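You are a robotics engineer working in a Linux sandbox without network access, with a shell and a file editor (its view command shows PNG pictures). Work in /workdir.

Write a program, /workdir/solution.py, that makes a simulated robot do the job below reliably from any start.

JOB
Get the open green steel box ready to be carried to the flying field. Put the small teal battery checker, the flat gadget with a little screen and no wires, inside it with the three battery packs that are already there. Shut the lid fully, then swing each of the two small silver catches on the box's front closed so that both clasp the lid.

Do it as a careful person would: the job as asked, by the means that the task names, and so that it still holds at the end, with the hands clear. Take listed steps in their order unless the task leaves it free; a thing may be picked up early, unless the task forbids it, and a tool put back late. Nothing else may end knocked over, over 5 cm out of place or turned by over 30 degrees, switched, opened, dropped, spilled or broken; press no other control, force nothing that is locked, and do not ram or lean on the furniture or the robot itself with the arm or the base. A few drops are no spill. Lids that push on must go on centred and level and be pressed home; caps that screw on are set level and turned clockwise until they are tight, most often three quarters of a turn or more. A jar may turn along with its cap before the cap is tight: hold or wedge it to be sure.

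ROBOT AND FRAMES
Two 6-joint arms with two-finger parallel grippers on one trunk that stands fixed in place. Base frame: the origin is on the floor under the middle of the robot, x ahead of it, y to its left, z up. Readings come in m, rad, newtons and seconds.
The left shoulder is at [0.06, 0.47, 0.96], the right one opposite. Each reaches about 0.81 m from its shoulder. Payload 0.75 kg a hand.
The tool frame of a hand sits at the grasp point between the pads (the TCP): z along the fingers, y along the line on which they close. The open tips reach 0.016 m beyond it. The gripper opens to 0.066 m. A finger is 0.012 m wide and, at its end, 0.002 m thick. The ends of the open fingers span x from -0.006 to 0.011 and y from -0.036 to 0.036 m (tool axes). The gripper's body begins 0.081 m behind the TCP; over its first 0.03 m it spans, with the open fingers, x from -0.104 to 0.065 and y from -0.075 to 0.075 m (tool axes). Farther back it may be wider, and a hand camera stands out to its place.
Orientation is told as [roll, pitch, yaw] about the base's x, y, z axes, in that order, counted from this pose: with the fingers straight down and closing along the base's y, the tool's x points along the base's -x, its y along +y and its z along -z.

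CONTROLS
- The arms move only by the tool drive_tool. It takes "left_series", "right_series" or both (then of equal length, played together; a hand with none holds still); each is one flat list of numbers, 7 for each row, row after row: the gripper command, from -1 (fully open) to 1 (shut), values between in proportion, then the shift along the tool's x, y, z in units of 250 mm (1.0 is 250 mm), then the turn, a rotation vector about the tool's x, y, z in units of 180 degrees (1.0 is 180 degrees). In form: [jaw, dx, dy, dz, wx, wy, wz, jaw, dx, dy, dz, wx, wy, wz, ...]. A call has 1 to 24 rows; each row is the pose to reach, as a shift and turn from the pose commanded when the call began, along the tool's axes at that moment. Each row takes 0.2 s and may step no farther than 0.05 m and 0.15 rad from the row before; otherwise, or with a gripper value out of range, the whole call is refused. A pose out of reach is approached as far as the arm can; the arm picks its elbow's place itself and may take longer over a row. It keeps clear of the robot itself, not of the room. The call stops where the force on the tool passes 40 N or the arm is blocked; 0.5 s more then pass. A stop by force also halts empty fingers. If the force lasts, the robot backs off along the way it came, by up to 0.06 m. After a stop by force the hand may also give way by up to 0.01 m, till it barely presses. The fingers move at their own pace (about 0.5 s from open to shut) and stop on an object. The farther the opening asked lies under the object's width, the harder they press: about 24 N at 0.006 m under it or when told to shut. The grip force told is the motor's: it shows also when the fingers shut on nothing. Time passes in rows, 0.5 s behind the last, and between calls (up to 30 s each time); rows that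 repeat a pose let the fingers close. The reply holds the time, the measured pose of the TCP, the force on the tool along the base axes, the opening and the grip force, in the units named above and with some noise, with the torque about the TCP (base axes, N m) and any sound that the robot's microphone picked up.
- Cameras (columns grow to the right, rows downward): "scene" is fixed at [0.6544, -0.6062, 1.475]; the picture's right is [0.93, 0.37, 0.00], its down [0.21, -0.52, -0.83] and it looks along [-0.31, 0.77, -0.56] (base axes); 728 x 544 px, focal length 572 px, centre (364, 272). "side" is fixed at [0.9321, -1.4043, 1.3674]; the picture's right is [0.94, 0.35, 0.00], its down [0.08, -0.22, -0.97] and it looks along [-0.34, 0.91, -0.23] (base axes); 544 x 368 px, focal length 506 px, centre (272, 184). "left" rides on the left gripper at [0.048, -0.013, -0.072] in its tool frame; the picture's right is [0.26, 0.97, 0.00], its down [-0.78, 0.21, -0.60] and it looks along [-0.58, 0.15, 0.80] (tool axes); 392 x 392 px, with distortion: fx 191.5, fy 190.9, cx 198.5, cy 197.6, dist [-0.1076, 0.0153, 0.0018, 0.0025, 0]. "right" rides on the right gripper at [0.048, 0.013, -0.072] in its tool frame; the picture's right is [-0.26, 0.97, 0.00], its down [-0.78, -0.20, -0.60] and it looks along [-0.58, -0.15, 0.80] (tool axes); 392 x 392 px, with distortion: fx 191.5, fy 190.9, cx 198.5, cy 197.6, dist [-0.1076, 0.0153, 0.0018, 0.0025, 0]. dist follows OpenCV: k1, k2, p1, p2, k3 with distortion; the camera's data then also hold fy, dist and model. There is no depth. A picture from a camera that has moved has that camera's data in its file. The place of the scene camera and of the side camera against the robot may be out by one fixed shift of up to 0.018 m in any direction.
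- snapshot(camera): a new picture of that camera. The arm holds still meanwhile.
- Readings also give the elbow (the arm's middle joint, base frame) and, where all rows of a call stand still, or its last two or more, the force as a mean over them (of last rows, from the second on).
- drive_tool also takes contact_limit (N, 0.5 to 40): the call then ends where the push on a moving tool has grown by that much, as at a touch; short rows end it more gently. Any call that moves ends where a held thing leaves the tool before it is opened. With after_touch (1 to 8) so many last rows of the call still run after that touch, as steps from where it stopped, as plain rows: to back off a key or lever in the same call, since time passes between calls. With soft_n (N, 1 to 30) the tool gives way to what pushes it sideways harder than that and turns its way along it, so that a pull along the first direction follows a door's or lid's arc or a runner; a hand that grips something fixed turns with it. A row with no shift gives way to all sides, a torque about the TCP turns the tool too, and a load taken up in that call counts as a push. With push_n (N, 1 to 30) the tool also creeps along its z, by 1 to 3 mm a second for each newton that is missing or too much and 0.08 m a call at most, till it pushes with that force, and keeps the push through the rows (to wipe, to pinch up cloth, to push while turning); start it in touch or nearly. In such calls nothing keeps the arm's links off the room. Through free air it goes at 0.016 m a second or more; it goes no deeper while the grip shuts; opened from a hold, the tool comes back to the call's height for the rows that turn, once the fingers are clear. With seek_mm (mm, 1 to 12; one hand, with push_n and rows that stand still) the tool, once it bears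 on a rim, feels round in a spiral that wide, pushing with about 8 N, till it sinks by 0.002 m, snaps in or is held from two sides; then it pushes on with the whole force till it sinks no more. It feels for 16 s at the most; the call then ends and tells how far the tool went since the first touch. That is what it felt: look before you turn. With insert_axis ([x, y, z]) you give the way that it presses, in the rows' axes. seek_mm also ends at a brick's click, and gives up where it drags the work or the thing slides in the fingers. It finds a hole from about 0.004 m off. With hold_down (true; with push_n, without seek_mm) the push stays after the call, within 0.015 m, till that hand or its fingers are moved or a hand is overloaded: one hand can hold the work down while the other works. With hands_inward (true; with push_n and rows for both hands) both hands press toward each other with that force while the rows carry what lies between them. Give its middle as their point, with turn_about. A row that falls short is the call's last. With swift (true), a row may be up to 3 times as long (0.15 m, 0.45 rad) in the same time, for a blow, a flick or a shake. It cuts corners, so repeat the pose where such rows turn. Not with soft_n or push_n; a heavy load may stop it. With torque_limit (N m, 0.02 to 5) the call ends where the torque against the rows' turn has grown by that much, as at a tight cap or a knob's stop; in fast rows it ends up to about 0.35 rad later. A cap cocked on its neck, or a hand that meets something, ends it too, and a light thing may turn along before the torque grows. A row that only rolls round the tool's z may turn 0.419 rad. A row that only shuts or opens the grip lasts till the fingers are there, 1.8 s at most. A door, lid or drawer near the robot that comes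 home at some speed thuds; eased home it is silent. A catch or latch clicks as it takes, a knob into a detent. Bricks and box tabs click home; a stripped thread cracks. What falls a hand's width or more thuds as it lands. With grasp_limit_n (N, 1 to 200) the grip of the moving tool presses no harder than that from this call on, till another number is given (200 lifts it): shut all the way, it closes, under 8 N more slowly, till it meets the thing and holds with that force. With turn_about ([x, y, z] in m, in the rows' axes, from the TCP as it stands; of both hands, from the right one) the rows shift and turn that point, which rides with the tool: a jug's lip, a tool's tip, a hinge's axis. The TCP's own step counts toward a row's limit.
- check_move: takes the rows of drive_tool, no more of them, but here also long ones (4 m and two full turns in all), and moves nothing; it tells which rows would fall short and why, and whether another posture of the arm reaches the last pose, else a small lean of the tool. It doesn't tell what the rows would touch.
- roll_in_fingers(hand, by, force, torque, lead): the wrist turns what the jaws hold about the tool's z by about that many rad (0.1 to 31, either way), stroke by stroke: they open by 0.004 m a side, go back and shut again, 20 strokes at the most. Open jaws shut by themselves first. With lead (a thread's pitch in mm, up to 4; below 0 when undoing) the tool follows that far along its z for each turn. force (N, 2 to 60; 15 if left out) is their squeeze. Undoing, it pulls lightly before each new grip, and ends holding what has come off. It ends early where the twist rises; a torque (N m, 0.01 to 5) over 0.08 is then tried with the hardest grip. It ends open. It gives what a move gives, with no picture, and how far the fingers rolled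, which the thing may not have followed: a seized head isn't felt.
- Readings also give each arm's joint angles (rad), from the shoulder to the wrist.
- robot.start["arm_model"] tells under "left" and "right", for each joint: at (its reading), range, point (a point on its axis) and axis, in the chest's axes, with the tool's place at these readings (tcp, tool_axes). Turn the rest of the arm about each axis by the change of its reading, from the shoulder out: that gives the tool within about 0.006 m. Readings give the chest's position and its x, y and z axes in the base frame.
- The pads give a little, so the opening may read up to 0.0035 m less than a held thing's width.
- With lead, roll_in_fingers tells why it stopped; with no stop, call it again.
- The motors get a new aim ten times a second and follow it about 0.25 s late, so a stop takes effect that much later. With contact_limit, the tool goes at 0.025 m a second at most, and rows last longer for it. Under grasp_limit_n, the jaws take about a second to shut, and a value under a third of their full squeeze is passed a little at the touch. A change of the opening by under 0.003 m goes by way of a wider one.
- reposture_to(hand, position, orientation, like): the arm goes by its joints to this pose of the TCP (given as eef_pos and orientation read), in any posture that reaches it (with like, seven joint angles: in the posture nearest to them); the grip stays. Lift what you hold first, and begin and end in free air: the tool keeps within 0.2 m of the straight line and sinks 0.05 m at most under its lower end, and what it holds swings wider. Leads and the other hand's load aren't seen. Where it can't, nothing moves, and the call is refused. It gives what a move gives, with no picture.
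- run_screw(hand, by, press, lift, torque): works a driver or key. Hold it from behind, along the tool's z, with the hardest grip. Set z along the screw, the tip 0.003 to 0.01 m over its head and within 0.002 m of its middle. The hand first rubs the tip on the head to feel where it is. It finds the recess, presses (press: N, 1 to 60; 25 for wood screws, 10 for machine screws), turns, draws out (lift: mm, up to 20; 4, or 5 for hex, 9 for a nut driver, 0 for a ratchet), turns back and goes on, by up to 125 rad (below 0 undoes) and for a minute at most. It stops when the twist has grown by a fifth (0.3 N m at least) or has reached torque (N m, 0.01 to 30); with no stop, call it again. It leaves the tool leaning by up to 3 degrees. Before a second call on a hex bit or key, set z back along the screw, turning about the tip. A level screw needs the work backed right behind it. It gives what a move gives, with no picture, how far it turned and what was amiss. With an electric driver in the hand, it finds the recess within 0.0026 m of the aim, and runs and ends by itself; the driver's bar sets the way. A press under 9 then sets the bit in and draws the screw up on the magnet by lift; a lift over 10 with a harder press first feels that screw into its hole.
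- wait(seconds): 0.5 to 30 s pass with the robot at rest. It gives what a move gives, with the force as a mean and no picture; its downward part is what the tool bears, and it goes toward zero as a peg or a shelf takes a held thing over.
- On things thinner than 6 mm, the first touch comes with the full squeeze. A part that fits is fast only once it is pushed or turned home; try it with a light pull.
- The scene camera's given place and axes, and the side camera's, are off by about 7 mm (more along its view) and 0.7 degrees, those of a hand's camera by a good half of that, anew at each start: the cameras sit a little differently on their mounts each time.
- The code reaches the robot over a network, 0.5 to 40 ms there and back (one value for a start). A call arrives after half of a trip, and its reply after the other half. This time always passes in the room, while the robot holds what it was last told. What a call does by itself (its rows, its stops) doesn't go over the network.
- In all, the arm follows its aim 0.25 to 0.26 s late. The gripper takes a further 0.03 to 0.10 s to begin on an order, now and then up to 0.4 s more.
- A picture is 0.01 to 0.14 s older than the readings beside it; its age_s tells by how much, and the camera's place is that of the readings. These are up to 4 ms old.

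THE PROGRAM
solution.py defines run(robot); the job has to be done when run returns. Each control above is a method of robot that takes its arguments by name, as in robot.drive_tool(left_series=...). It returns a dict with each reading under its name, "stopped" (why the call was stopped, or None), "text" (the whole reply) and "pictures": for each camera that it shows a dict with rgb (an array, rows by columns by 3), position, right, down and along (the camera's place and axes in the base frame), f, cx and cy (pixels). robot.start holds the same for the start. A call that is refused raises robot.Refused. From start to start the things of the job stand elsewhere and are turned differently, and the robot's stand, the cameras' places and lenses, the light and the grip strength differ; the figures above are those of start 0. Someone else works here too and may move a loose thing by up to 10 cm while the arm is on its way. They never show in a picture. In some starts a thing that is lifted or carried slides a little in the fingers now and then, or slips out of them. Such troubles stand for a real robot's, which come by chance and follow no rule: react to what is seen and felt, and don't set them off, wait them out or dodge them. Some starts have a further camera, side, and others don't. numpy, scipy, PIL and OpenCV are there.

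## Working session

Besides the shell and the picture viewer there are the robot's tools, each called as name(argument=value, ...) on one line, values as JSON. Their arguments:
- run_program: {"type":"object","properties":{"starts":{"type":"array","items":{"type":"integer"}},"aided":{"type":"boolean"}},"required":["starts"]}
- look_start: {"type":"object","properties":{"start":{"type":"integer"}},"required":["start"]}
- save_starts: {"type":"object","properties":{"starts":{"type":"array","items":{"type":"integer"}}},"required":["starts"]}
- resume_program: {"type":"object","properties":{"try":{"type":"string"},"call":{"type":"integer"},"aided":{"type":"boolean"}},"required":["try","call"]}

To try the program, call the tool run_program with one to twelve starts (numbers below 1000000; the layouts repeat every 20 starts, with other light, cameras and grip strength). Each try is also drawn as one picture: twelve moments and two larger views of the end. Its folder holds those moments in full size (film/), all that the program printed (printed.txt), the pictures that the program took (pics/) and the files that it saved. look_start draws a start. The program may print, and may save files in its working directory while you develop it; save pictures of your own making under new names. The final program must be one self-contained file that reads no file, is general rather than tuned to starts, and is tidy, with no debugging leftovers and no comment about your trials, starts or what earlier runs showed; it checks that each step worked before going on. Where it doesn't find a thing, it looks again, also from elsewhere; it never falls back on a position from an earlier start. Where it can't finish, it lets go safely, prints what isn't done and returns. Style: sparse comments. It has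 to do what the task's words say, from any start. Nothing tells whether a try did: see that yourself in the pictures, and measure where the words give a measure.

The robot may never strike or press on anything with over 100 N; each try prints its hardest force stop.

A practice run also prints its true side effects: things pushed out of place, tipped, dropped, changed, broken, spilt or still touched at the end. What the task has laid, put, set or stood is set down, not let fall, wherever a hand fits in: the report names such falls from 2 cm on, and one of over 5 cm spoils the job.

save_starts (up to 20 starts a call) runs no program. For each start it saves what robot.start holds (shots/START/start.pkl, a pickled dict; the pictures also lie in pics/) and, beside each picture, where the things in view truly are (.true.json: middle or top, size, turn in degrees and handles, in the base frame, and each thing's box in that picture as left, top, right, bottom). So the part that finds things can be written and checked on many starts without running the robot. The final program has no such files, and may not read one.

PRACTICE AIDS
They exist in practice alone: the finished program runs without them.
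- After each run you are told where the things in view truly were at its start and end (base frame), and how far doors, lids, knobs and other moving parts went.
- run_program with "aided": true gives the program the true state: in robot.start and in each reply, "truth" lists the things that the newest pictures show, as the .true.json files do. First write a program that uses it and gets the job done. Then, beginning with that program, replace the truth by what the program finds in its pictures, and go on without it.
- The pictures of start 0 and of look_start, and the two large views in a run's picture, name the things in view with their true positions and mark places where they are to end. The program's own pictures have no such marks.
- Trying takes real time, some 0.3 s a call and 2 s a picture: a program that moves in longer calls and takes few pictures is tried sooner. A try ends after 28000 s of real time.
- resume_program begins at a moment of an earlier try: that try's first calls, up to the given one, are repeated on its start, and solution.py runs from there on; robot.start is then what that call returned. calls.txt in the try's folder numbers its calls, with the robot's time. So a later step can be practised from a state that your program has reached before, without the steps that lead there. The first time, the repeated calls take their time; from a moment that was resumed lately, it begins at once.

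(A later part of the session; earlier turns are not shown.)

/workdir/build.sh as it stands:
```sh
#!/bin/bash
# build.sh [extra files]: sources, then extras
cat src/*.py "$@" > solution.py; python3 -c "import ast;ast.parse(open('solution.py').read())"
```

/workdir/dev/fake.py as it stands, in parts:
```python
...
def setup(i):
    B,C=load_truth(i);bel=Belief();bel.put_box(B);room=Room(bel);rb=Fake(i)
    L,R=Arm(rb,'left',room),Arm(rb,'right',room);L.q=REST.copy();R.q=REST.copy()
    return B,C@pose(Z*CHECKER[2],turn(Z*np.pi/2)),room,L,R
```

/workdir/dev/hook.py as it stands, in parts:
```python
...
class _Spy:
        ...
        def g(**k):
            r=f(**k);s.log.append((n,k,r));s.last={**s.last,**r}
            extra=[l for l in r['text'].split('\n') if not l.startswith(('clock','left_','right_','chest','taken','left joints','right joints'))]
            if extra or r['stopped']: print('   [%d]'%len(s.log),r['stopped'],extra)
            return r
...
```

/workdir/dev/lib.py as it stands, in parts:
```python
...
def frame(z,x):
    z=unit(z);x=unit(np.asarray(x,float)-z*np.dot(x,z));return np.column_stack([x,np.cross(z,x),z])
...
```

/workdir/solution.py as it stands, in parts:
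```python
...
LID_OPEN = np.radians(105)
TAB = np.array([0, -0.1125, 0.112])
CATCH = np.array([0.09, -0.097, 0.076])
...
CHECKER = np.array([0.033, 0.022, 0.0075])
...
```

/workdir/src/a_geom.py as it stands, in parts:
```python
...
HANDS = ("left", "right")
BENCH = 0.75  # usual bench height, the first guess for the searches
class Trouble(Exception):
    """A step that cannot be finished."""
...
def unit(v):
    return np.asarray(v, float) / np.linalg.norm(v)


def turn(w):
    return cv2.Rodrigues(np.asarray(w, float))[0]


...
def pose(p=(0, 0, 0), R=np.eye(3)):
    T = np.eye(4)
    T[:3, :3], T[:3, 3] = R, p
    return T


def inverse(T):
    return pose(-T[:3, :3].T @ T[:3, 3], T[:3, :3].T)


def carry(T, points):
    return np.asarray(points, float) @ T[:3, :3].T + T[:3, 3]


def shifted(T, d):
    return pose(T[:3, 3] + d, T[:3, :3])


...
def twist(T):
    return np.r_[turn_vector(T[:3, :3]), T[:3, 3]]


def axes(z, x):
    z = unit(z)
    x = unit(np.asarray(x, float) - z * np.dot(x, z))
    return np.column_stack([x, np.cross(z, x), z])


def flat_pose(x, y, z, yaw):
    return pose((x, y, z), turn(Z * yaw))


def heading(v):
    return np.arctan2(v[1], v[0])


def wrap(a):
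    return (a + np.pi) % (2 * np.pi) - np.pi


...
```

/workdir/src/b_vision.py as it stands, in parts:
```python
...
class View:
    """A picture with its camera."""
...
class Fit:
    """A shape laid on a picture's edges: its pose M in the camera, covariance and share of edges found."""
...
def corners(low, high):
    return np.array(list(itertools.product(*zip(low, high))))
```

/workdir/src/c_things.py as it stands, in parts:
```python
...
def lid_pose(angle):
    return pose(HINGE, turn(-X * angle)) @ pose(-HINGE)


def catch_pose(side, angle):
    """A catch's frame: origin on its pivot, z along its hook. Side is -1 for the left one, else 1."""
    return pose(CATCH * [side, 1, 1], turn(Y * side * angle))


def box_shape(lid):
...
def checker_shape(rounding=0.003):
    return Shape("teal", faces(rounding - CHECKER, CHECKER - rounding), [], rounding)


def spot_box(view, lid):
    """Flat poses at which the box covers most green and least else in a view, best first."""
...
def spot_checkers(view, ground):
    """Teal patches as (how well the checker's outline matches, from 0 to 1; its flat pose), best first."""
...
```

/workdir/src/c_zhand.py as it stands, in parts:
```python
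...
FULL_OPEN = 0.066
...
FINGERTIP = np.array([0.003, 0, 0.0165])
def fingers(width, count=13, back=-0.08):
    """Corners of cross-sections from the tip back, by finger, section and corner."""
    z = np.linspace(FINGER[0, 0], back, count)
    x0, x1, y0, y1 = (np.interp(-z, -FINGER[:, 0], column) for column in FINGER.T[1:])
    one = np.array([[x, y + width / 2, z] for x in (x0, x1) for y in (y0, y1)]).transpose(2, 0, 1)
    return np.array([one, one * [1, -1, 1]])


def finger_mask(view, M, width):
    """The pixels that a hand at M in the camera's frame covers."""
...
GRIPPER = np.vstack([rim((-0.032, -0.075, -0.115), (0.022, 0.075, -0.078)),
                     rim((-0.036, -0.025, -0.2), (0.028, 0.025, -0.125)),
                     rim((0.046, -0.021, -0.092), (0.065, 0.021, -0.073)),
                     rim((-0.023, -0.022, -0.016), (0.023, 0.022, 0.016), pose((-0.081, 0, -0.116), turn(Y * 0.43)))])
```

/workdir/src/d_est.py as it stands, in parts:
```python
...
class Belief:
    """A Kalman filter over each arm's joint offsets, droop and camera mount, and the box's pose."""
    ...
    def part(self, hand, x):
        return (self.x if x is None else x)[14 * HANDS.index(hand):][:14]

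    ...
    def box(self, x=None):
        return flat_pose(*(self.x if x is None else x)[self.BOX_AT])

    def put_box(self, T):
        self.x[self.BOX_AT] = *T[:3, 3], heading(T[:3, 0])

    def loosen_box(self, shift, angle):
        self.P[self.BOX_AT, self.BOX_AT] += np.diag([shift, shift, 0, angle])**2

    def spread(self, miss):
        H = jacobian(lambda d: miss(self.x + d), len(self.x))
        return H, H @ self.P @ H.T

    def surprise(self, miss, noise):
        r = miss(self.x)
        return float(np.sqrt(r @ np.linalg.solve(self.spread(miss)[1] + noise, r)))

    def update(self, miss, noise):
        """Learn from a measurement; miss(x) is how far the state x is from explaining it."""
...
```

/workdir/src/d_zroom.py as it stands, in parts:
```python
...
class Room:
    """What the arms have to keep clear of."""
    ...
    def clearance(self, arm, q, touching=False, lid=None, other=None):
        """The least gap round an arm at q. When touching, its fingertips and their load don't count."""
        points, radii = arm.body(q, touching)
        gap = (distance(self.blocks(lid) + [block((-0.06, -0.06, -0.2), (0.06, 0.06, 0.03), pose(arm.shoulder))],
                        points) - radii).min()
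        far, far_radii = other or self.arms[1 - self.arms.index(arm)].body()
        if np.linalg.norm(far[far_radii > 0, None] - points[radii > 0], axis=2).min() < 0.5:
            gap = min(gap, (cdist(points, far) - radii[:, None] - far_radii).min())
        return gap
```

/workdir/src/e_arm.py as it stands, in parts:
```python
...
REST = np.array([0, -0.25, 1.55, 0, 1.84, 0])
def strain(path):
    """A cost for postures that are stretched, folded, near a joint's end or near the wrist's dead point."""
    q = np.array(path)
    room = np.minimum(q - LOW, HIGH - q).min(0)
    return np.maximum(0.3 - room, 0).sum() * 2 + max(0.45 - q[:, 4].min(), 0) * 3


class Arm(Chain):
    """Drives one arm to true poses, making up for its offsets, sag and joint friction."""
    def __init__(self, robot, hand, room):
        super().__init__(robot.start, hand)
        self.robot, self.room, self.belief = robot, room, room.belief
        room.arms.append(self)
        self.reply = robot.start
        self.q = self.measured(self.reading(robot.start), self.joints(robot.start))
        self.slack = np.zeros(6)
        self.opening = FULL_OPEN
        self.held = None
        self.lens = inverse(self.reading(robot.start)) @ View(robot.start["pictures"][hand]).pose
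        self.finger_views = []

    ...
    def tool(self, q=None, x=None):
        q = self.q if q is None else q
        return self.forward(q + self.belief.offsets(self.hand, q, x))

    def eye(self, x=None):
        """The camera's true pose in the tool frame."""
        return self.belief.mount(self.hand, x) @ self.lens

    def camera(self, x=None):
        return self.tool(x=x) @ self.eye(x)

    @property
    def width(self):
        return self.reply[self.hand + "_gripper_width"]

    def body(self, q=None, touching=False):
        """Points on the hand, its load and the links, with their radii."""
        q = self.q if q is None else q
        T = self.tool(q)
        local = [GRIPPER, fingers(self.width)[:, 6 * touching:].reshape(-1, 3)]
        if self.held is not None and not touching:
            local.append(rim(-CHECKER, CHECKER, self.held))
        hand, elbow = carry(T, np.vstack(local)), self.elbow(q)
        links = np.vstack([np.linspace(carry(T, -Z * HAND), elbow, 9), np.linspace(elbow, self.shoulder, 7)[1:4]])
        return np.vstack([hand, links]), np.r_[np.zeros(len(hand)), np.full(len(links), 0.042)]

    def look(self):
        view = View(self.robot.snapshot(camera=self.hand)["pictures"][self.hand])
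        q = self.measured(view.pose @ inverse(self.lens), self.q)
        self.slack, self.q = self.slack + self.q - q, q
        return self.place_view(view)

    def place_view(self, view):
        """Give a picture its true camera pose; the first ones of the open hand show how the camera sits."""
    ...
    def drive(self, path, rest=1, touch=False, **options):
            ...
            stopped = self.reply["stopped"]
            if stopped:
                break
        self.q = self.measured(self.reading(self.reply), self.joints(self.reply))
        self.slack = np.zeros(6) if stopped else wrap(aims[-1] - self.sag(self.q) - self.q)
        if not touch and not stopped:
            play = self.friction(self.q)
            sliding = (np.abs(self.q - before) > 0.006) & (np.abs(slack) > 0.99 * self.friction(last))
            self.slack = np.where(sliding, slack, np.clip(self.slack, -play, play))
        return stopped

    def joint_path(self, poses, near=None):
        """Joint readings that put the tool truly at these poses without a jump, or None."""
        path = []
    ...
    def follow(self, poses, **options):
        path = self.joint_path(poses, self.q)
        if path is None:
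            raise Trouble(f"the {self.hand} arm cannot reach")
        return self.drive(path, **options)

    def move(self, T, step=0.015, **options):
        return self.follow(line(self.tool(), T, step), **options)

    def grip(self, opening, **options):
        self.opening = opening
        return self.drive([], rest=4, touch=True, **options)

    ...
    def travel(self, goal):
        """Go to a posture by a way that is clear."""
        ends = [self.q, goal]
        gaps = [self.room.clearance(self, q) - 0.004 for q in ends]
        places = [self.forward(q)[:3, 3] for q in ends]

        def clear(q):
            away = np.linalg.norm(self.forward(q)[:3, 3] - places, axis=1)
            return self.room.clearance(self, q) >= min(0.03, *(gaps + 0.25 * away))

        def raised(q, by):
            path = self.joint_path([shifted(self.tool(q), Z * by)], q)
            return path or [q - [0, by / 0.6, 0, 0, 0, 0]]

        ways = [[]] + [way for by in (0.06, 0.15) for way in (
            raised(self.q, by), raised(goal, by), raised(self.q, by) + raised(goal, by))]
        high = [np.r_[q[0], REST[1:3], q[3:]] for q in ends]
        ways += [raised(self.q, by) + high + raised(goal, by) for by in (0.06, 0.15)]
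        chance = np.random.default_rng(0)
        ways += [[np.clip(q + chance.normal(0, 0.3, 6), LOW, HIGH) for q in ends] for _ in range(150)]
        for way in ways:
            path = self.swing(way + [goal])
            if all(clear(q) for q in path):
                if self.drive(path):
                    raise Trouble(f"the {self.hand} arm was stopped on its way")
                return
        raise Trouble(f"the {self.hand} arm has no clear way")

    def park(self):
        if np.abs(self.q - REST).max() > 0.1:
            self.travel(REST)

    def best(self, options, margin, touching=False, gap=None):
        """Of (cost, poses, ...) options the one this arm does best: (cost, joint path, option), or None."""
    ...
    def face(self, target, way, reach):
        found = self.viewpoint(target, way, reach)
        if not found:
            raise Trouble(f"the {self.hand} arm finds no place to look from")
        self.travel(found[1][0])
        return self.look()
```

```bash
cd /workdir; cat > src/f_plans.py <<'E'
# ------------------------------------------------------------------- plans

ABOUT = pose(R=turn(Z * np.pi))
GRASPS = list(itertools.product(np.radians([0, 10, 20, 30, 35, 40, 45, 50]), (1, -1)))


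def backed(T, by):
    return T @ pose(-Z * by)


def grasp_pose(pitch, flip, skew=0.0, roll=0.0):
    """In the checker's frame: the hand across its -x end, leaning out over that end."""
    R = turn(Z * skew) @ turn(X * roll) @ axes((np.sin(pitch), 0, -np.cos(pitch)), -X * flip)
    tips = (-0.015, 0, 0.0035 + 0.004 * np.sin(pitch) + 0.025 * abs(roll) - CHECKER[2])
    return pose(tips - R @ FINGERTIP, R)


def hover(T):
    return shifted(backed(T, 0.03), Z * 0.035)


def resting_pose(held, x, yaw, tilt):
    """In the box's frame: the hand, midway between front and back, with the checker on the free floor."""
    T = pose(R=turn(Y * tilt)) @ inverse(held)
    T = pose(R=turn(Z * (yaw + np.arctan(T[0, 1] / T[1, 1])))) @ T
    lowest = carry(T @ held, corners(0.001 - CHECKER, CHECKER - 0.001))[:, 2].min()
    return shifted(T, (x, -backed(T, 0.09)[1, 3], 0.004 - lowest))


def plan_place(arm, held):
    B, options = arm.belief.box(), []
    for x, yaw, tilt in itertools.product((0.097, 0.107), np.radians([0, -8, 8]), np.radians([0, 8, 15, -8, -15])):
        T = B @ resting_pose(held, x, yaw, tilt)
        options.append((4 * abs(tilt) + abs(yaw) + 20 * (x - 0.097), [shifted(T, Z * h) for h in (0.14, 0.07, 0.03, 0)],
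                        x, yaw, tilt))
    return arm.best(options, 0.005, True)


def place_costs(arm):
    """For each grasp with which an arm can lay the checker into the box, how well it does so."""
    plans = {grasp: plan_place(arm, inverse(grasp_pose(*grasp))) for grasp in GRASPS}
    return {grasp: plan[0] for grasp, plan in plans.items() if plan}


def taking_costs(giver, costs):
    """Of a taker's grasps those that fit beside the giver's hand, which is given in the checker's frame."""
    hand = np.vstack([GRIPPER, fingers(FULL_OPEN)[:, 2:].reshape(-1, 3)])
    gaps = {grasp: cdist(carry(giver, hand), carry(ABOUT @ grasp_pose(*grasp), hand)).min() for grasp in costs}
    return {grasp: costs[grasp] + 60 * max(0.035 - gap, 0) for grasp, gap in gaps.items() if gap > 0.015}


def onward_costs(arm, costs):
    """For each grasp of an arm, how well the checker gets into the box, if need be through the other hand."""
    onward = dict(costs[arm])
    for grasp in set(GRASPS) - set(onward):
        taking = taking_costs(grasp_pose(*grasp), costs[arm.other])
        if taking:
            onward[grasp] = 4 + min(taking.values())
    return onward


def plan_pick(arm, C, onward):
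    options = []
    for grasp, end, skew, roll in itertools.product(onward, (np.eye(4), ABOUT), np.radians([0, -10, 10, -20, 20]),
                                                    np.radians([0, -5, 5])):
        G = end @ grasp_pose(*grasp, skew, roll)
        options.append((onward[grasp] + 0.5 * grasp[0] + 8 * skew**2 + 8 * abs(roll), [hover(C @ G), C @ G], G, end))
    return arm.best(options, 0.005, True)


def plan_handover(giver, costs):
    """Where in the air the hands meet: (cost, taker's path, (cost, poses, giver's path, taker's grasp))."""
    taker, room, B = giver.other, giver.room, giver.belief.box()
    taking = taking_costs(inverse(giver.held), costs[taker])
    across, options = heading(taker.shoulder - giver.shoulder), []
    for x, y, z, yaw, tilt in itertools.product((0.05, 0.13, 0.21, 0.28), (-0.06, 0), (0.12, 0.17, 0.22),
                                                np.radians(np.arange(-60, 61, 15)), np.radians([0, -20, 20])):
        C = pose(carry(B, (x, y, z)), turn(Z * (across + yaw)) @ turn(Y * tilt))
        T = C @ inverse(giver.held)
        path = giver.joint_path([T, backed(T, 0.06)])
        if not path:
            continue
        for grasp in sorted(taking, key=taking.get)[:2]:
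            G = ABOUT @ grasp_pose(*grasp)
            options.append((taking[grasp] + strain(path) + abs(tilt) + 4 * z - 2 * x, [backed(C @ G, 0.06), C @ G], path, G))

    def gap(path, option):
        far = giver.body(option[2][0])
        return min(room.clearance(giver, option[2][0], other=taker.body(REST)) - 0.01,
                   *(room.clearance(taker, q, True, other=far) for q in path))

    return taker.best(options, 0.012, gap=gap)


def fork_opening(slopes):
    slope = np.abs(slopes).max()
    return min((0.024 + 0.016 * np.tan(slope)) / np.cos(slope), FULL_OPEN)


def fork_pose(angle, slopes, lean, flip):
    """In the box's frame: the hand astride the lid's tab. Past upright, the lower finger bears the lid."""
    slope = np.interp(angle, (0.1, LID_OPEN), slopes[::-1])
    depth = np.interp(angle, (0.1, 0.25), (0.0115, 0.017))
    opening = fork_opening(slopes)
    play = (opening * np.cos(slope) - depth * abs(np.tan(slope))) / 2
    rise = np.interp(angle, (1.2, LID_OPEN), (play, 0)) - depth * np.tan(slope) / 2
    tips = TAB + (0.008 * np.sin(lean), depth + opening / 2 * abs(np.sin(slope)), rise)
    R = axes((np.tan(lean), np.cos(slope), -np.sin(slope)), X * flip)
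    return lid_pose(angle) @ pose(tips - R @ FINGERTIP, R)


def catch_push(side, angle, tilt, lean, flip):
    """In the box's frame: the open hand with one fingertip on the thumb fin of a catch at this angle."""
    R = axes((side * np.tan(lean), np.tan(tilt), -1), Y * flip)
    finger = -side * np.sign(R[0, 1]) * Y * FULL_OPEN / 2
    return pose(carry(catch_pose(side, angle), (-side * 0.0015, -0.011, -0.019)) - R @ (FINGERTIP + finger), R)


E
python3 - <<'E'
s=open('/workdir/src/e_arm.py').read()
s=s.replace('''    @property
    def width(self):''','''    @property
    def other(self):
        return self.room.arms[1 - self.room.arms.index(self)]

    @property
    def width(self):''')
open('/workdir/src/e_arm.py','w').write(s)
s=open('/workdir/src/d_zroom.py').read()
s=s.replace("other or self.arms[1 - self.arms.index(arm)].body()","other or arm.other.body()")
open('/workdir/src/d_zroom.py','w').write(s)
E
cat > dev/p2.py <<'E'
from dev.fake import *
def sty(G):
    z=G[:3,2];return 'pitch %3.0f %s'%(np.degrees(np.arccos(-z[2])),'cam-down' if G[2,0]<-1e-6 else 'cam-up')
for i in map(int,sys.argv[1:]) if len(sys.argv)>1 else range(20):
    B,C,room,L,R=setup(i);t=time.time();costs={a:place_costs(a) for a in(L,R)}
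    f=lambda d:' '.join('%d%s:%.1f'%(round(np.degrees(g[0])),'+-'[g[1]<0],c) for g,c in d.items())
    print(i,'L',f(costs[L]),'| R',f(costs[R]),'%.1fs'%(time.time()-t))
    for a in(L,R):
        on=onward_costs(a,costs);p=plan_pick(a,C,on)
        if not p: continue
        G=inverse(p[2][3])@p[2][2];print('   pick',a.hand,'%.1f'%p[0],sty(G),'skew %.0f roll %.0f'%(np.degrees(np.arctan(G[0,1]/G[1,1])),np.degrees(np.arcsin(G[2,1]))),p[1][1].round(2).tolist())
        a.held=inverse(G)
        if not plan_place(a,a.held):
            h=plan_handover(a,costs)
            if h: 
                M=inverse(B)@a.tool(h[2][2][0])@a.held;print('   handover %.1f'%h[0],sty(h[2][3]),M[:3,3]*1000,np.degrees(twist(M)[:3]),'%.1fs'%(time.time()-t))
            else: print('   NO handover')
E
python3 -m dev.p2
```

```text
0 L 0+:2.0 0-:2.7 10+:1.1 10-:2.0 20+:0.5 20-:1.3 30+:0.3 30-:1.0 35+:0.7 35-:1.6 40+:0.9 40-:1.5 45+:1.4 45-:1.9 50+:1.6 50-:2.1 | R  0.4s
   pick right 6.7 pitch  45 cam-up skew 20 roll 0 [0.43, 1.14, 0.86, 0.86, 0.73, 1.81]
   handover 1.8 pitch  30 cam-down [130.0000 -60.0000 170.0000] [  0.0000   0.0000 172.0000] 0.7s
1 L  | R 0+:0.3 0-:0.9 10+:0.3 10-:0.3 20+:0.4 20-:0.3 30+:0.4 30-:0.3 35+:0.6 35-:0.9 40+:0.9 40-:0.9 45+:1.0 45-:1.4 50+:1.4 50-:1.4 0.6s
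   pick right 0.5 pitch  10 cam-up skew -0 roll 0 [-0.29, 0.5, 1.94, 0.23, 0.78, 1.04]
2 L 0+:1.5 10+:0.6 20+:0.3 20-:2.0 30+:0.5 30-:1.5 35+:0.9 40+:1.2 40-:2.2 45+:1.4 45-:2.5 50+:1.9 50-:2.8 | R  0.3s
   pick right 6.0 pitch  35 cam-up skew -10 roll 0 [0.33, 0.88, 1.32, 0.41, 0.38, 2.54]
   handover 2.8 pitch  35 cam-down [ 50.0000 -60.0000 170.0000] [ 19.3447 -13.2952 109.7093] 0.5s
3 L 0+:0.6 10+:0.3 10-:2.4 20+:0.3 20-:1.4 30+:0.8 30-:1.7 35+:1.0 35-:2.0 40+:1.4 40-:2.3 45+:1.7 45-:2.6 50+:2.2 50-:2.9 | R  0.4s
   pick right 6.1 pitch  40 cam-up skew 10 roll 0 [0.57, 0.99, 1.12, -0.63, 0.46, -2.24]
   handover 1.9 pitch  30 cam-down [130.0000 -60.0000 170.0000] [ -0.0000  -0.0000 130.0000] 0.7s
4 L 0+:1.3 0-:2.4 10+:0.5 10-:1.9 20+:0.3 20-:1.3 30+:0.5 30-:1.3 35+:0.9 35-:1.8 40+:1.2 40-:1.9 45+:1.5 45-:2.2 50+:1.9 50-:2.5 | R  0.4s
   pick right 7.5 pitch  45 cam-up skew -20 roll -5 [0.6, 1.14, 0.85, -0.89, 0.96, -1.45]
   handover 2.1 pitch  30 cam-down [ 50.0000 -60.0000 170.0000] [  0.0000  -0.0000 114.0000] 0.6s
5 L 0+:0.5 0-:1.9 10+:0.3 10-:1.3 20+:0.3 20-:1.2 30+:0.8 30-:1.5 35+:1.1 35-:1.8 40+:1.4 40-:2.1 45+:1.8 45-:2.3 50+:2.2 50-:2.6 | R  0.4s
   pick right 5.7 pitch  40 cam-up skew -0 roll 0 [0.5, 0.8, 1.53, -1.09, 0.41, -1.62]
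   handover 1.7 pitch  35 cam-down [130.0000 -60.0000 170.0000] [ -0.0000  -0.0000 112.0000] 0.7s
6 L 20+:2.0 30+:1.7 35+:1.1 40+:1.2 45+:1.3 50+:1.7 | R  0.3s
   pick right 5.8 pitch  40 cam-up skew -0 roll 0 [0.38, 0.95, 1.21, 0.73, 0.44, 2.09]
   handover 1.9 pitch  35 cam-down [ 50.0000 -60.0000 170.0000] [ -0.0000  -0.0000 135.0000] 0.5s
7 L 10+:1.6 10-:2.6 20+:1.1 20-:1.9 30+:0.5 30-:1.4 35+:0.7 35-:2.0 40+:1.0 40-:1.9 45+:1.2 45-:2.0 50+:1.5 50-:2.2 | R  0.3s
8 L 0-:2.8 10+:1.7 10-:1.6 20+:0.9 20-:0.8 30+:0.6 30-:0.6 35+:0.7 35-:1.1 40+:1.0 40-:1.1 45+:1.1 45-:1.5 50+:1.4 50-:1.5 | R 0+:0.5 0-:1.6 10+:1.0 10-:1.3 20+:1.6 20-:1.8 0.7s
   pick right 0.5 pitch   0 cam-up skew 0 roll 0 [0.38, 0.72, 1.47, 0.0, 0.94, 0.17]
9 L 0+:0.5 0-:1.9 10+:0.3 10-:1.3 20+:0.3 20-:1.2 30+:0.8 30-:1.4 35+:1.0 35-:1.8 40+:1.4 40-:2.0 45+:1.7 45-:2.3 50+:2.2 50-:2.6 | R  0.4s
   pick right 7.0 pitch  45 cam-up skew -20 roll 0 [0.69, 1.08, 0.99, -0.93, 0.77, -1.63]
   handover 2.4 pitch  30 cam-down [130.0000 -60.0000 170.0000] [  0.0000  -0.0000 122.0000] 0.7s
10 L 20+:1.9 20-:2.1 30+:1.4 30-:1.2 35+:1.1 35-:2.5 40+:1.3 40-:1.6 45+:1.4 45-:1.8 50+:1.7 50-:1.8 | R 0+:0.5 0-:1.4 10+:0.9 10-:1.1 20+:1.6 20-:1.7 30+:2.9 0.7s
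   pick right 0.5 pitch   0 cam-up skew 0 roll 0 [0.31, 0.64, 1.65, 0.0, 0.86, 1.0]
11 L  | R 0+:0.4 0-:0.9 10+:0.4 10-:0.3 20+:0.4 20-:0.3 30+:0.4 30-:0.3 35+:0.7 35-:0.9 40+:0.9 40-:0.9 45+:1.1 45-:1.4 50+:1.4 50-:1.4 0.6s
   pick right 0.4 pitch   0 cam-up skew 0 roll 0 [-0.26, 0.44, 2.04, 0.0, 0.66, -0.87]
12 L 0+:2.2 0-:2.0 10+:1.3 10-:1.2 20+:0.6 20-:0.6 30+:0.5 30-:0.5 35+:0.7 35-:1.1 40+:0.9 40-:1.0 45+:1.0 45-:1.5 50+:1.3 50-:1.5 | R 0+:0.6 0-:2.1 10+:1.3 10-:1.9 20+:2.2 0.7s
   pick right 0.7 pitch   0 cam-up skew 0 roll 0 [0.46, 0.62, 1.68, 0.0, 0.84, -0.95]
13 L 0+:0.4 0-:1.7 10+:0.3 10-:1.1 20+:0.3 20-:1.0 30+:0.8 30-:1.2 35+:1.1 35-:1.5 40+:1.4 40-:1.8 45+:1.8 45-:2.1 50+:2.1 50-:2.4 | R  0.5s
   pick right 6.1 pitch  40 cam-up skew -10 roll 0 [0.48, 0.91, 1.29, 0.78, 0.41, 2.05]
   handover 2.5 pitch  30 cam-down [130.0000 -60.0000 170.0000] [ -0.0000  -0.0000 122.0000] 0.8s
14 L 10+:1.6 10-:2.5 20+:1.1 20-:1.9 30+:0.5 30-:1.3 35+:0.7 35-:1.9 40+:1.0 40-:1.8 45+:1.2 45-:1.9 50+:1.4 50-:2.2 | R  0.4s
   pick right 5.7 pitch  40 cam-up skew -0 roll 0 [0.35, 1.08, 0.93, 0.73, 0.71, 1.93]
   handover 1.4 pitch  35 cam-down [ 50.0000 -60.0000 170.0000] [ -0.0000  -0.0000 141.0000] 0.6s
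15 L 0+:1.6 0-:1.6 10+:1.0 10-:0.9 20+:0.5 20-:0.5 30+:0.3 30-:0.4 35+:0.6 35-:1.0 40+:0.8 40-:1.0 45+:1.0 45-:1.4 50+:1.3 50-:1.4 | R 0+:0.8 0-:2.1 10+:1.5 10-:2.2 20+:2.4 0.7s
   pick right 1.0 pitch   0 cam-up skew 0 roll 0 [0.61, 0.87, 1.19, 0.0, 1.09, 1.34]
16 L 10+:1.6 20+:0.9 20-:2.7 30+:0.5 35+:0.7 40+:1.0 45+:1.3 45-:2.4 50+:1.5 50-:2.6 | R  0.3s
17 L 0+:1.3 10+:0.5 10-:1.9 20+:0.3 20-:1.4 30+:0.5 30-:1.4 35+:0.9 35-:1.8 40+:1.2 40-:2.0 45+:1.5 45-:2.3 50+:1.9 50-:2.6 | R  0.4s
   pick right 6.0 pitch  30 cam-up skew -10 roll 0 [0.4, 0.86, 1.31, 0.38, 0.51, 2.48]
   handover 2.3 pitch  35 cam-down [130.0000 -60.0000 170.0000] [ -0.0000  -0.0000 132.0000] 0.7s
18 L 10+:1.8 10-:1.7 20+:1.2 20-:1.1 30+:0.6 30-:0.6 35+:0.8 35-:1.2 40+:1.0 40-:1.1 45+:1.1 45-:1.6 50+:1.4 50-:1.6 | R 0+:0.6 0-:2.1 10+:1.4 10-:1.9 20+:2.2 0.7s
   pick right 0.7 pitch   0 cam-up skew 0 roll 0 [0.34, 0.6, 1.71, 0.0, 0.82, -0.41]
19 L 0+:0.9 0-:1.9 10+:0.3 10-:1.3 20+:0.3 20-:1.2 30+:0.7 30-:1.4 35+:0.9 35-:1.7 40+:1.4 40-:2.0 45+:1.6 45-:2.3 50+:2.1 50-:2.5 | R  0.4s
   pick right 5.6 pitch  40 cam-up skew -0 roll 0 [0.61, 0.82, 1.48, -1.03, 0.4, -1.71]
   handover 1.5 pitch  35 cam-down [130.0000 -60.0000 170.0000] [ -0.0000   0.0000 156.0000] 0.7s
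```

```bash
cd /workdir; python3 - <<'E'
s=open('/workdir/src/f_plans.py').read()
s=s.replace("C @ G], G, end))\n    return arm.best(options, 0.005, True)","C @ G], G, end))\n    return arm.best(options, 0.012, True)")
s+='''def plan_lid(arm):
    B, room, options = arm.belief.box(), arm.room, []
    angles = np.minimum(np.radians([105, 80, 60, 40, 20, 8, 0]), room.lid)
    for lean, first, last, flip in itertools.product(np.radians(np.arange(-50, 51, 10)), np.radians([-50, -40, -30, -15, 0, 15]),
                                                     np.radians([25, 35, 45, 52]), (1, -1)):
        way = (first, last), lean, flip
        poses = [B @ fork_pose(angle, *way) for angle in angles]
        options.append((abs(lean) / 2 + abs(first + 0.1) + 2 * abs(last - 0.7),
                        [backed(poses[0], 0.05), *poses, backed(poses[-1], 0.05)], way))
    lids = [room.lid, *angles, 0]
    return arm.best(options, 0.006, gap=lambda path, _: min(room.clearance(arm, q, True, a) for q, a in zip(path, lids)))


def plan_catch(arm, side):
    B, options = arm.belief.box(), []
    for way in itertools.product(np.radians([20, 25, 30, 35, 40]), np.radians([-5, 5, 15, 25, 35, 45]), (1, -1)):
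        poses = [B @ catch_push(side, angle, *way) for angle in np.radians([85, 40, -10])]
        options.append((2 * abs(way[0] - 0.5) + abs(way[1] - 0.2), [backed(poses[0], 0.07), *poses], way))
    return arm.best(options, 0.002, True)


'''
open('/workdir/src/f_plans.py','w').write(s)
s=open('/workdir/src/e_arm.py').read()
s=s.replace('''            self.slack = np.where(sliding, slack, np.clip(self.slack, -play, play))
''','''            self.slack = np.where(sliding, slack, np.clip(self.slack, -play, play))
        if self.held is not None and not self.gripping:
            self.held = None
            raise Trouble("the checker has left the fingers")
''')
s=s.replace('''    def body(self''','''    @property
    def gripping(self):
        return self.opening == 0 and 0.036 < self.width < 0.056

    def body(self''')
s=s.replace('''        ends = [self.q, goal]
''','''        self.belief.loosen_arm(self.hand, 0.002)
        ends = [self.q, goal]
''')
open('/workdir/src/e_arm.py','w').write(s)
s=open('/workdir/src/d_est.py').read()
s=s.replace('''    def spread(''','''    def loosen_arm(self, hand, angle):
        joints = self.part(hand, np.arange(len(self.x)))[:6]
        self.P[joints, joints] += angle**2

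    def spread(''')
open('/workdir/src/d_est.py','w').write(s)
E
cat > src/g_job.py <<'E'
# --------------------------------------------------------------------- job

def spreads(*values):
    """A covariance of turns about x, y, z and shifts along them."""
    return np.diag(values)**2


def apart(A, B):
    """How far two poses lie apart, a turn counted at the checker's end."""
    d = twist(inverse(A) @ B)
    return np.linalg.norm(d[3:]) + CHECKER[0] * np.linalg.norm(d[:3])


class Job:
    def __init__(self, robot):
        self.robot, self.belief = robot, Belief()
        self.room = Room(self.belief)
        self.arms = [Arm(robot, hand, self.room) for hand in HANDS]
        pictures = robot.start["pictures"]
        self.views = [arm.place_view(View(pictures[arm.hand])) for arm in self.arms]
        self.views += [View(picture) for name, picture in pictures.items() if name not in HANDS]
        self.surveyed = []

    def fixed_views(self):
        names = [name for name in self.robot.start["pictures"] if name not in HANDS]
        return [View(self.robot.snapshot(camera=name)["pictures"][name]) for name in names]

    # The box

    def box_fits(self, view):
        shape, prior = box_shape(self.room.lid), spreads(0.02, 0.02, 0.1, 0.03, 0.03, 0.02)
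        return [Fit(view, shape, inverse(view.pose) @ B, prior) for B in spot_box(view, self.room.lid)]

    def find_box(self, views):
        found = []
        for view in views:
            fit = max(self.box_fits(view), key=lambda fit: fit.count, default=None)
            if fit and fit.share > 0.55 and fit.count > 120:
                found.append((fit.count, view.pose @ fit.M))
        if not found:
            return False
        best = max(found, key=lambda item: item[0])[1]
        x, y, _ = np.mean([B[:3, 3] for _, B in found if apart(B, best) < 0.07], axis=0)
        self.belief.put_box(flat_pose(x, y, BENCH, heading(best[:3, 0])))
        return True

    def see_box(self, arm, view):
        """Learn from the box in a hand's picture, if it shows there."""
        loose = spreads(0.08, 0.08, 0.08, 0.03, 0.03, 0.03)
        fit = Fit(view, box_shape(self.room.lid), inverse(view.pose) @ self.belief.box(), loose, 0.1)
        if fit.share < 0.65:
            fit = max([fit] + self.box_fits(view), key=lambda fit: fit.count)
            fit = Fit(view, box_shape(self.room.lid), fit.M, loose)
        note('box', arm, fit)
        if fit.share < 0.55 or fit.count < 80:
            return False

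        def miss(x):
            return twist(inverse(fit.M) @ inverse(arm.camera(x)) @ self.belief.box(x))

        noise = fit.cov + spreads(0.003, 0.003, 0.003, 0.0007, 0.0007, 0.0007)
        note('miss', miss(self.belief.x), self.belief.surprise(miss, noise))
        if self.belief.surprise(miss, noise) > 7:
            self.belief.loosen_box(0.1, 0.3)
        self.belief.update(miss, noise)
        view.pose = arm.camera()
        return True

    def look_at_box(self, arm, way, target=(0, -0.06, 0.08), reach=0.26):
        B = self.belief.box()
        view = arm.face(carry(B, target), B[:3, :3] @ way, reach)
        return view if view and self.see_box(arm, view) else None

    def survey(self, arm):
        """Learn an arm's errors from three views of the box."""
        arm.other.park()
        if arm in self.surveyed:
            return
        side = np.sign(-carry(inverse(self.belief.box()), arm.shoulder)[0])
        views = [self.look_at_box(arm, way) for way in ((0.3 * side, 0.5, -1), (0, 1, -1), (0.7 * side, 0.7, -1))]
        if not any(views):
            raise Trouble(f"the {arm.hand} hand does not see the box")
        self.views += [view for view in views if view]
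        self.surveyed.append(arm)

    # The checker

    def checker_guesses(self, views):
        guesses = []
        for view in views:
            for match, C in spot_checkers(view, self.belief.box()[2, 3]):
                if match > 0.3 and min(np.linalg.norm(C[:3, 3] - arm.shoulder) for arm in self.arms) < 0.95:
                    guesses.append((match**4, C[:3, 3]))
        places = []
        while guesses:
            _, place = max(guesses, key=lambda g: g[0] + sum(w for w, p in guesses if np.linalg.norm(p - g[1]) < 0.07))
            guesses = [g for g in guesses if np.linalg.norm(g[1] - place) >= 0.07]
            places.append(place)
        return places

    def lying_checker(self, view, near, within):
        """The checker's pose where a hand's picture shows it lying near a pose, or None."""
        guesses = [C for match, C in spot_checkers(view, near[2, 3] - CHECKER[2])
                   if match > 0.5 and np.linalg.norm(C[:3, 3] - near[:3, 3]) < within]
        prior, best = spreads(0.03, 0.03, 0.3, 0.02, 0.02, 0.004), None
        for C in guesses + [near] * (within < 0.1):
            fit = Fit(view, checker_shape(), inverse(view.pose) @ C, prior, reaches=(6, 4, 3, 3, 2.5, 2.5))
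            note('lying', view, fit)
            if fit.share > 0.6 and fit.count > (best.count if best else 20):
                best = fit
        if best:
            C = view.pose @ best.M
            yaw = heading(near[:3, 0]) + wrap(2 * (heading(C[:3, 0]) - heading(near[:3, 0]))) / 2
            return flat_pose(*C[:3, 3], yaw)

    def find_checker(self):
        for place in self.checker_guesses(self.views)[:4]:
            arm = min(self.arms, key=lambda arm: np.linalg.norm(place - arm.shoulder))
            self.survey(arm)
            view = arm.face(place, 0.5 * unit((place - arm.shoulder) * [1, 1, 0]) - Z, 0.18)
            C = view and self.lying_checker(view, pose(place), 0.2)
            if C is not None:
                return arm, C
        raise Trouble("the checker is not to be seen")

    def held_checker(self, arm, view, holder):
        """The checker's pose in a holder's fingers, as a hand's picture shows it, or None."""
        hand = inverse(view.pose) @ holder.tool()
        view.hidden = np.maximum(view.hidden, finger_mask(view, hand, holder.width))
        prior = spreads(0.05, 0.2, 0.15, 0.008, 0.003, 0.005) if arm is holder else spreads(*[0.06] * 3, *[0.008] * 3)
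        fit = Fit(view, checker_shape(), hand @ holder.held, prior, 0.08)
        note('held', view, fit, hand @ holder.held)
        if fit.share > 0.5 and fit.count > 20:
            return view.pose @ fit.M

    def gauge_grip(self, arm):
        C = self.held_checker(arm, arm.look(), arm)
        if C is not None:
            arm.held = inverse(arm.tool()) @ C

    def pick(self, arm, C):
        costs = {each: place_costs(each) for each in self.arms}
        plan = plan_pick(arm, C, onward_costs(arm, costs))
        if not plan:
            raise Trouble("the checker cannot be gripped where it lies")
        grasp = plan[2][2]
        note('pick', plan)
        arm.opening = FULL_OPEN
        arm.travel(plan[1][0])
        for height in (0.012, 0):
            seen = self.lying_checker(arm.look(), C, 0.05)
            if seen is None or apart(seen, C) > 0.02:
                arm.move(hover(arm.tool()))
                raise Trouble("the checker is not where it was")
            C = seen
            arm.move(shifted(C @ grasp, Z * height))
        note('at', arm, C @ grasp)
        arm.look()
        arm.grip(0)
        note('gripped', arm)
        if not arm.gripping:
            arm.grip(FULL_OPEN)
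            arm.move(hover(arm.tool()))
            raise Trouble("the fingers missed the checker")
        arm.held = inverse(arm.tool()) @ C
        arm.held[1, 3] = 0
        arm.move(shifted(arm.tool(), Z * 0.05))
        self.gauge_grip(arm)

    def hand_over(self, giver):
        taker = giver.other
        plan = plan_handover(giver, {taker: place_costs(taker)})
        if not plan:
            raise Trouble("the hands cannot meet")
        _, _, giver_path, grasp = plan[2]
        note('handover', plan)
        giver.travel(giver_path[0])
        self.gauge_grip(giver)
        C = giver.tool() @ giver.held
        taker.opening = FULL_OPEN
        taker.travel(plan[1][0])
        for back in (0.025, 0):
            C = self.held_checker(taker, taker.look(), giver)
            if C is None:
                raise Trouble("the taking hand does not see the checker")
            taker.move(backed(C @ grasp, back))
            note('at', taker, backed(C @ grasp, back))
        taker.look()
        self.robot.snapshot(camera='scene')
        taker.grip(0)
        note('gripped', taker)
        if not taker.gripping:
            raise Trouble("the taking hand missed the checker")
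        taker.held, giver.held = inverse(taker.tool()) @ C, None
        giver.grip(FULL_OPEN)
        giver.move(backed(giver.tool(), 0.06))
        giver.park()
        self.gauge_grip(taker)

    def place(self, arm):
        plan = plan_place(arm, arm.held)
        note('place', plan)
        arm.travel(plan[1][0])
        view = arm.look()
        C = self.held_checker(arm, view, arm)
        if C is not None:
            arm.held = inverse(arm.tool()) @ C
        self.see_box(arm, view)
        plan = plan_place(arm, arm.held)
        poses = plan[2][1]
        arm.move(poses[0])
        arm.move(poses[-2])
        note('at', arm, poses[-2])
        arm.look()
        arm.move(shifted(poses[-1], -0.002 * Z), 0.006, touch=True)
        note('at', arm, poses[-1])
        arm.look()
        C = arm.tool() @ arm.held
        arm.held = None
        arm.grip(FULL_OPEN)
        arm.move(poses[0])
        note('placed', self.lying_checker(arm.look(), flat_pose(*C[:2, 3], self.belief.box()[2, 3] + 0.0105, heading(C[:3, 0])), 0.05))

    # The lid and the catches

    def readiest(self, planner):
        plans = [(plan[0] + (arm not in self.surveyed), arm) for arm in self.arms for plan in [planner(arm)] if plan]
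        return min(plans, key=lambda item: item[0])[1] if plans else None

    def shut_lid(self):
        for arm in self.arms:
            arm.park()
        arm = self.readiest(plan_lid)
        self.survey(arm)
        self.look_at_box(arm, (0, 1, -0.7), (0, 0, 0.13))
        _, path, (_, _, way) = plan_lid(arm)
        note('lid', arm, way)
        B = self.belief.box()
        arm.opening = fork_opening(way[0])
        arm.travel(path[0])
        arm.move(B @ fork_pose(self.room.lid, *way))
        angles = np.r_[np.arange(self.room.lid, 0.14, -0.07), np.arange(0.14, -0.04, -0.0175)]
        arm.follow([B @ fork_pose(angle, *way) for angle in angles], touch=True)
        arm.opening = FULL_OPEN
        arm.move(backed(B @ fork_pose(angles[-1], *way), 0.05))
        self.room.lid = 0
        self.look_at_box(arm, (0, 1, -0.7), (0, -0.08, 0.08), 0.24)

    def close_catch(self, side):
        arm = self.readiest(lambda arm: plan_catch(arm, side))
        if not arm:
            raise Trouble("no hand reaches the catch")
        self.survey(arm)
        self.look_at_box(arm, (0, 0.6, -1), CATCH * [side / 2, 1, 1], 0.22)
        _, path, (_, _, way) = plan_catch(arm, side)
        note('catch', arm, way)
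        B = self.belief.box()
        arm.opening = FULL_OPEN
        arm.travel(path[0])
        arm.look()
        arm.move(B @ catch_push(side, np.radians(85), *way))
        arm.look()
        arm.follow([B @ catch_push(side, angle, *way) for angle in np.radians(np.arange(80, -21, -10))], touch=True)
        arm.look()
        T = B @ catch_push(side, np.radians(25), *way)
        arm.move(T, 0.006)
        arm.move(backed(T, 0.07))
        self.look_at_box(arm, (0, 1, -0.7), CATCH * [side / 2, 1, 1], 0.2)


def run(robot):
    job = Job(robot)
    job.find_box(job.views)
    arm, C = job.find_checker()
    if not plan_pick(arm, C, place_costs(arm)):
        job.survey(arm.other)
        arm.other.park()
    job.pick(arm, C)
    if not plan_place(arm, arm.held):
        job.hand_over(arm)
        arm = arm.other
    job.place(arm)
    job.shut_lid()
    for side in (-1, 1):
        job.close_catch(side)
    for arm in job.arms:
        arm.park()
E
python3 - <<'E'
s=open('/workdir/src/e_arm.py').read()
s=s.replace('''        if not found:
            raise Trouble(f"the {self.hand} arm finds no place to look from")
        self.travel(found[1][0])
        return self.look()''','''        if found:
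            self.travel(found[1][0])
            return self.look()''')
open('/workdir/src/e_arm.py','w').write(s)
E
cat > dev/hook.py <<'E'


import pickle as _pk
np.set_printoptions(precision=1,suppress=True,linewidth=200,floatmode='fixed')
_S=[None];_N=[]
class _Spy:
    def __init__(s,robot): s.r=robot;s.start=robot.start;s.Refused=robot.Refused;s.log=[];s.last=robot.start
    def __getattr__(s,n):
        f=getattr(s.r,n)
        def g(**k):
            r=f(**k);s.log.append((n,k,r));s.last={**s.last,**r}
            extra=[l for l in r['text'].split('\n') if not l.startswith(('clock','left_','right_','chest','taken','left joints','right joints'))]
            if extra or r['stopped']: _say(r['stopped'],extra)
            return r
        return g
def _say(*a):
    open('notes.txt','a').write('[%d] '%len(_S[0].log)+' '.join(map(str,a))+'\n')
def _truth(spy,name):
    for r in [l[2] for l in spy.log[::-1]]+[spy.start]:
        for t in r.get('truth',[]):
            if t['name']==name: return t
def note(k,*a):
    n=len(_S[0].log)
    if k=='box': _say('box',a[0].hand,'%.2f'%a[1].share,a[1].count);_N.append((n,k,a[1].M,a[0].room.lid,a[0].q.copy(),a[0].belief.x.copy()))
    elif k=='miss': _say('   miss',a[0]*1000,'surprise %.1f'%a[1])
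    elif k in('lying','held'):
        v,f=a[:2];C=v.pose@f.M;t=_truth(_S[0],'battery checker');_N.append((n,k,f.M,v.pose,v.hidden>.5,*a[2:]))
        _say(k,'%.2f'%f.share,f.count,C[:3,3]*1000,'yaw %.0f'%np.degrees(heading(C[:3,0])),*(['change',twist(inverse(a[2])@f.M)*1000] if k=='held' else []),t and (t['centre'],t['yaw'],t['tilt']))
    elif k=='at': _say('at',a[0].hand,twist(inverse(a[1])@a[0].tool())*1000,a[0].reply[a[0].hand+'_ft_force'])
    elif k=='gripped': _say(k,a[0].hand,a[0].width,a[0].reply[a[0].hand+'_gripper_force'])
    elif k in('pick','handover','place'): _say(k,a[0] and ('%.1f'%a[0][0],[np.degrees(twist(pose(R=np.diag([-1.,1,-1]))@x)[:3]) if np.shape(x)==(4,4) else np.round(x,2) for x in a[0][2][2:] if not isinstance(x,list)]))
    else: _say(k,*[getattr(x,'hand',x) for x in a])
_run=run
def run(robot):
    spy=_S[0]=_Spy(robot);open('notes.txt','w')
    try: _run(spy)
    finally: _pk.dump((spy.start,spy.log),open('log.pkl','wb'));_pk.dump(_N,open('notes.pkl','wb'))
E
./build.sh dev/hook.py
```

```text
(no output)
```

run_program(starts=[6,10], aided=true)

```text
start 6: the program crashed; ended at 92 s after 44 calls; force stops 0; side effects: checker is still touched; picture: runs/007_start6/film.png
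truly, at the start (base frame, m): battery checker middle [0.656, -0.16, 0.761], turned -42.0 degrees; battery safety box middle [0.502, 0.042, 0.805], turned -45.0 degrees; safety box lid middle [0.585, 0.126, 0.952], turned to 105.0 degrees (shut 0.0, open 105.0); left box catch middle [0.366, 0.038, 0.823], turned to 60.0 degrees (shut 0.0, open 60.0); right box catch middle [0.498, -0.094, 0.823], turned to 60.0 degrees (shut 0.0, open 60.0); battery pack middle [0.438, 0.082, 0.77], turned -44.0 degrees; battery pack middle [0.463, 0.115, 0.765], turned -45.0 degrees; battery pack middle [0.488, 0.148, 0.765], turned -46.0 degrees
truly, at the end (base frame, m): battery checker middle [0.497, -0.035, 0.921], turned -1.0 degrees; battery safety box middle [0.502, 0.042, 0.805], turned -45.0 degrees; safety box lid middle [0.585, 0.126, 0.952], turned to 105.0 degrees (shut 0.0, open 105.0); left box catch middle [0.366, 0.038, 0.823], turned to 60.0 degrees (shut 0.0, open 60.0); right box catch middle [0.498, -0.094, 0.823], turned to 60.0 degrees (shut 0.0, open 60.0); orange pack's plug middle [0.525, -0.002, 0.757], turned -134.0 degrees; battery pack middle [0.438, 0.082, 0.77], turned -44.0 degrees; green pack's plug middle [0.562, 0.072, 0.757], turned -136.0 degrees; battery pack middle [0.463, 0.115, 0.765], turned -45.0 degrees; battery pack middle [0.488, 0.148, 0.765], turned -46.0 degrees; throttle stick gimbal middle [0.726, 0.094, 0.786], turned to -0.0 degrees (shut -22.0, open 22.0); steel parts dish middle [0.658, 0.156, 0.759], turned -45.0 degrees; radio controller middle [0.767, 0.076, 0.769], turned -39.0 degrees; pitch stick middle [0.794, 0.038, 0.804], turned to 0.0 degrees (shut -25.0, open 25.0); pitch stick gimbal middle [0.794, 0.038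, 0.786], turned to -0.0 degrees (shut -22.0, open 22.0); battery pack middle [0.831, -0.039, 0.764], turned 41.0 degrees
truly, parts that move: safety box lid turns from 0 (shut) to 105 (open) degrees: 105 at the start, 105 to 105 on the way, 105 at the end; left box catch turns from 0 (shut) to 60 (open) degrees: 60 at the start, 60 to 60 on the way, 60 at the end; right box catch turns from 0 (shut) to 60 (open) degrees: 60 at the start, 60 to 60 on the way, 60 at the end; rear right motor turns from 0 (shut) to 360 (open) degrees: -0 at the start, -0 to -0 on the way, -0 at the end; carton lid turns from 0 (shut) to 150 (open) degrees: -0 at the start, -0 to -0 on the way, -0 at the end; front battery strap turns from -20 (shut) to 20 (open) degrees: 0 at the start, 0 to 0 on the way, 0 at the end; rear battery strap turns from -20 (shut) to 20 (open) degrees: 0 at the start, 0 to 0 on the way, 0 at the end; front right motor turns from 0 (shut) to 360 (open) degrees: -0 at the start, -0 to -0 on the way, -0 at the end
Traceback (most recent call last):
  File "solution.py", line 1281, in run
    try: _run(spy)
         ~~~~^^^^^
  File "solution.py", line 1240, in run
    job.place(arm)
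    ~~~~~~~~~^^^^^
  File "solution.py", line 1161, in place
    arm.travel(plan[1][0])
               ~~~~^^^
TypeError: 'NoneType' object is not subscriptable

start 10: the program crashed; ended at 28 s after 12 calls; force stops 0; side effects: none; picture: runs/007_start10/film.png
truly, at the start (base frame, m): battery checker middle [0.501, -0.341, 0.761], turned 50.0 degrees; battery safety box middle [0.445, 0.005, 0.805], turned -91.0 degrees; safety box lid middle [0.563, 0.003, 0.952], turned to 105.0 degrees (shut 0.0, open 105.0); left box catch middle [0.348, 0.1, 0.823], turned to 60.0 degrees (shut 0.0, open 60.0); right box catch middle [0.344, -0.086, 0.823], turned to 60.0 degrees (shut 0.0, open 60.0); battery pack middle [0.43, 0.078, 0.77], turned -90.0 degrees; red battery wire middle [0.424, 0.002, 0.761]; black battery wire middle [0.434, 0.002, 0.761]; battery pack middle [0.471, 0.083, 0.765], turned -91.0 degrees; red battery wire middle [0.464, 0.016, 0.761]; orange pack's plug middle [0.429, -0.043, 0.757], turned 180.0 degrees; black battery wire middle [0.474, 0.016, 0.761]
truly, at the end (base frame, m): battery checker middle [0.47, -0.416, 0.761], turned 55.0 degrees; battery safety box middle [0.445, 0.005, 0.805], turned -91.0 degrees; safety box lid middle [0.563, 0.003, 0.952], turned to 105.0 degrees (shut 0.0, open 105.0); left box catch middle [0.348, 0.1, 0.823], turned to 60.0 degrees (shut 0.0, open 60.0); right box catch middle [0.344, -0.086, 0.823], turned to 60.0 degrees (shut 0.0, open 60.0); battery pack middle [0.658, -0.322, 0.766], turned 3.0 degrees; battery pack middle [0.66, -0.265, 0.764], turned -4.0 degrees; flux brush middle [0.625, -0.476, 0.758], turned 88.0 degrees; pitch stick middle [0.689,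 -0.184, 0.804], turned to 0.0 degrees (shut -25.0, open 25.0); test lead socket middle [0.713, -0.355, 0.754], turned -90.0 degrees; pitch stick gimbal middle [0.689, -0.184, 0.786], turned to -0.0 degrees (shut -22.0, open 22.0); black battery wire middle [0.728, -0.313, 0.758]; red battery wire middle [0.729, -0.323, 0.758]; red battery wire middle [0.728, -0.275, 0.758]; black battery wire middle [0.729, -0.265, 0.758]; radio controller middle [0.696, -0.139, 0.769], turned -84.0 degrees
truly, parts that move: safety box lid turns from 0 (shut) to 105 (open) degrees: 105 at the start, 105 to 105 on the way, 105 at the end; left box catch turns from 0 (shut) to 60 (open) degrees: 60 at the start, 60 to 60 on the way, 60 at the end; right box catch turns from 0 (shut) to 60 (open) degrees: 60 at the start, 60 to 60 on the way, 60 at the end; pitch stick turns from -25 (shut) to 25 (open) degrees: 0 at the start, 0 to 0 on the way, 0 at the end; pitch stick gimbal turns from -22 (shut) to 22 (open) degrees: -0 at the start, -0 to -0 on the way, -0 at the end
Traceback (most recent call last):
  File "solution.py", line 1281, in run
    try: _run(spy)
         ~~~~^^^^^
  File "solution.py", line 1236, in run
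    job.pick(arm, C)
    ~~~~~~~~^^^^^^^^
  File "solution.py", line 1112, in pick
    raise Trouble("the checker is not where it was")
<run_path>.Trouble: the checker is not where it was
```

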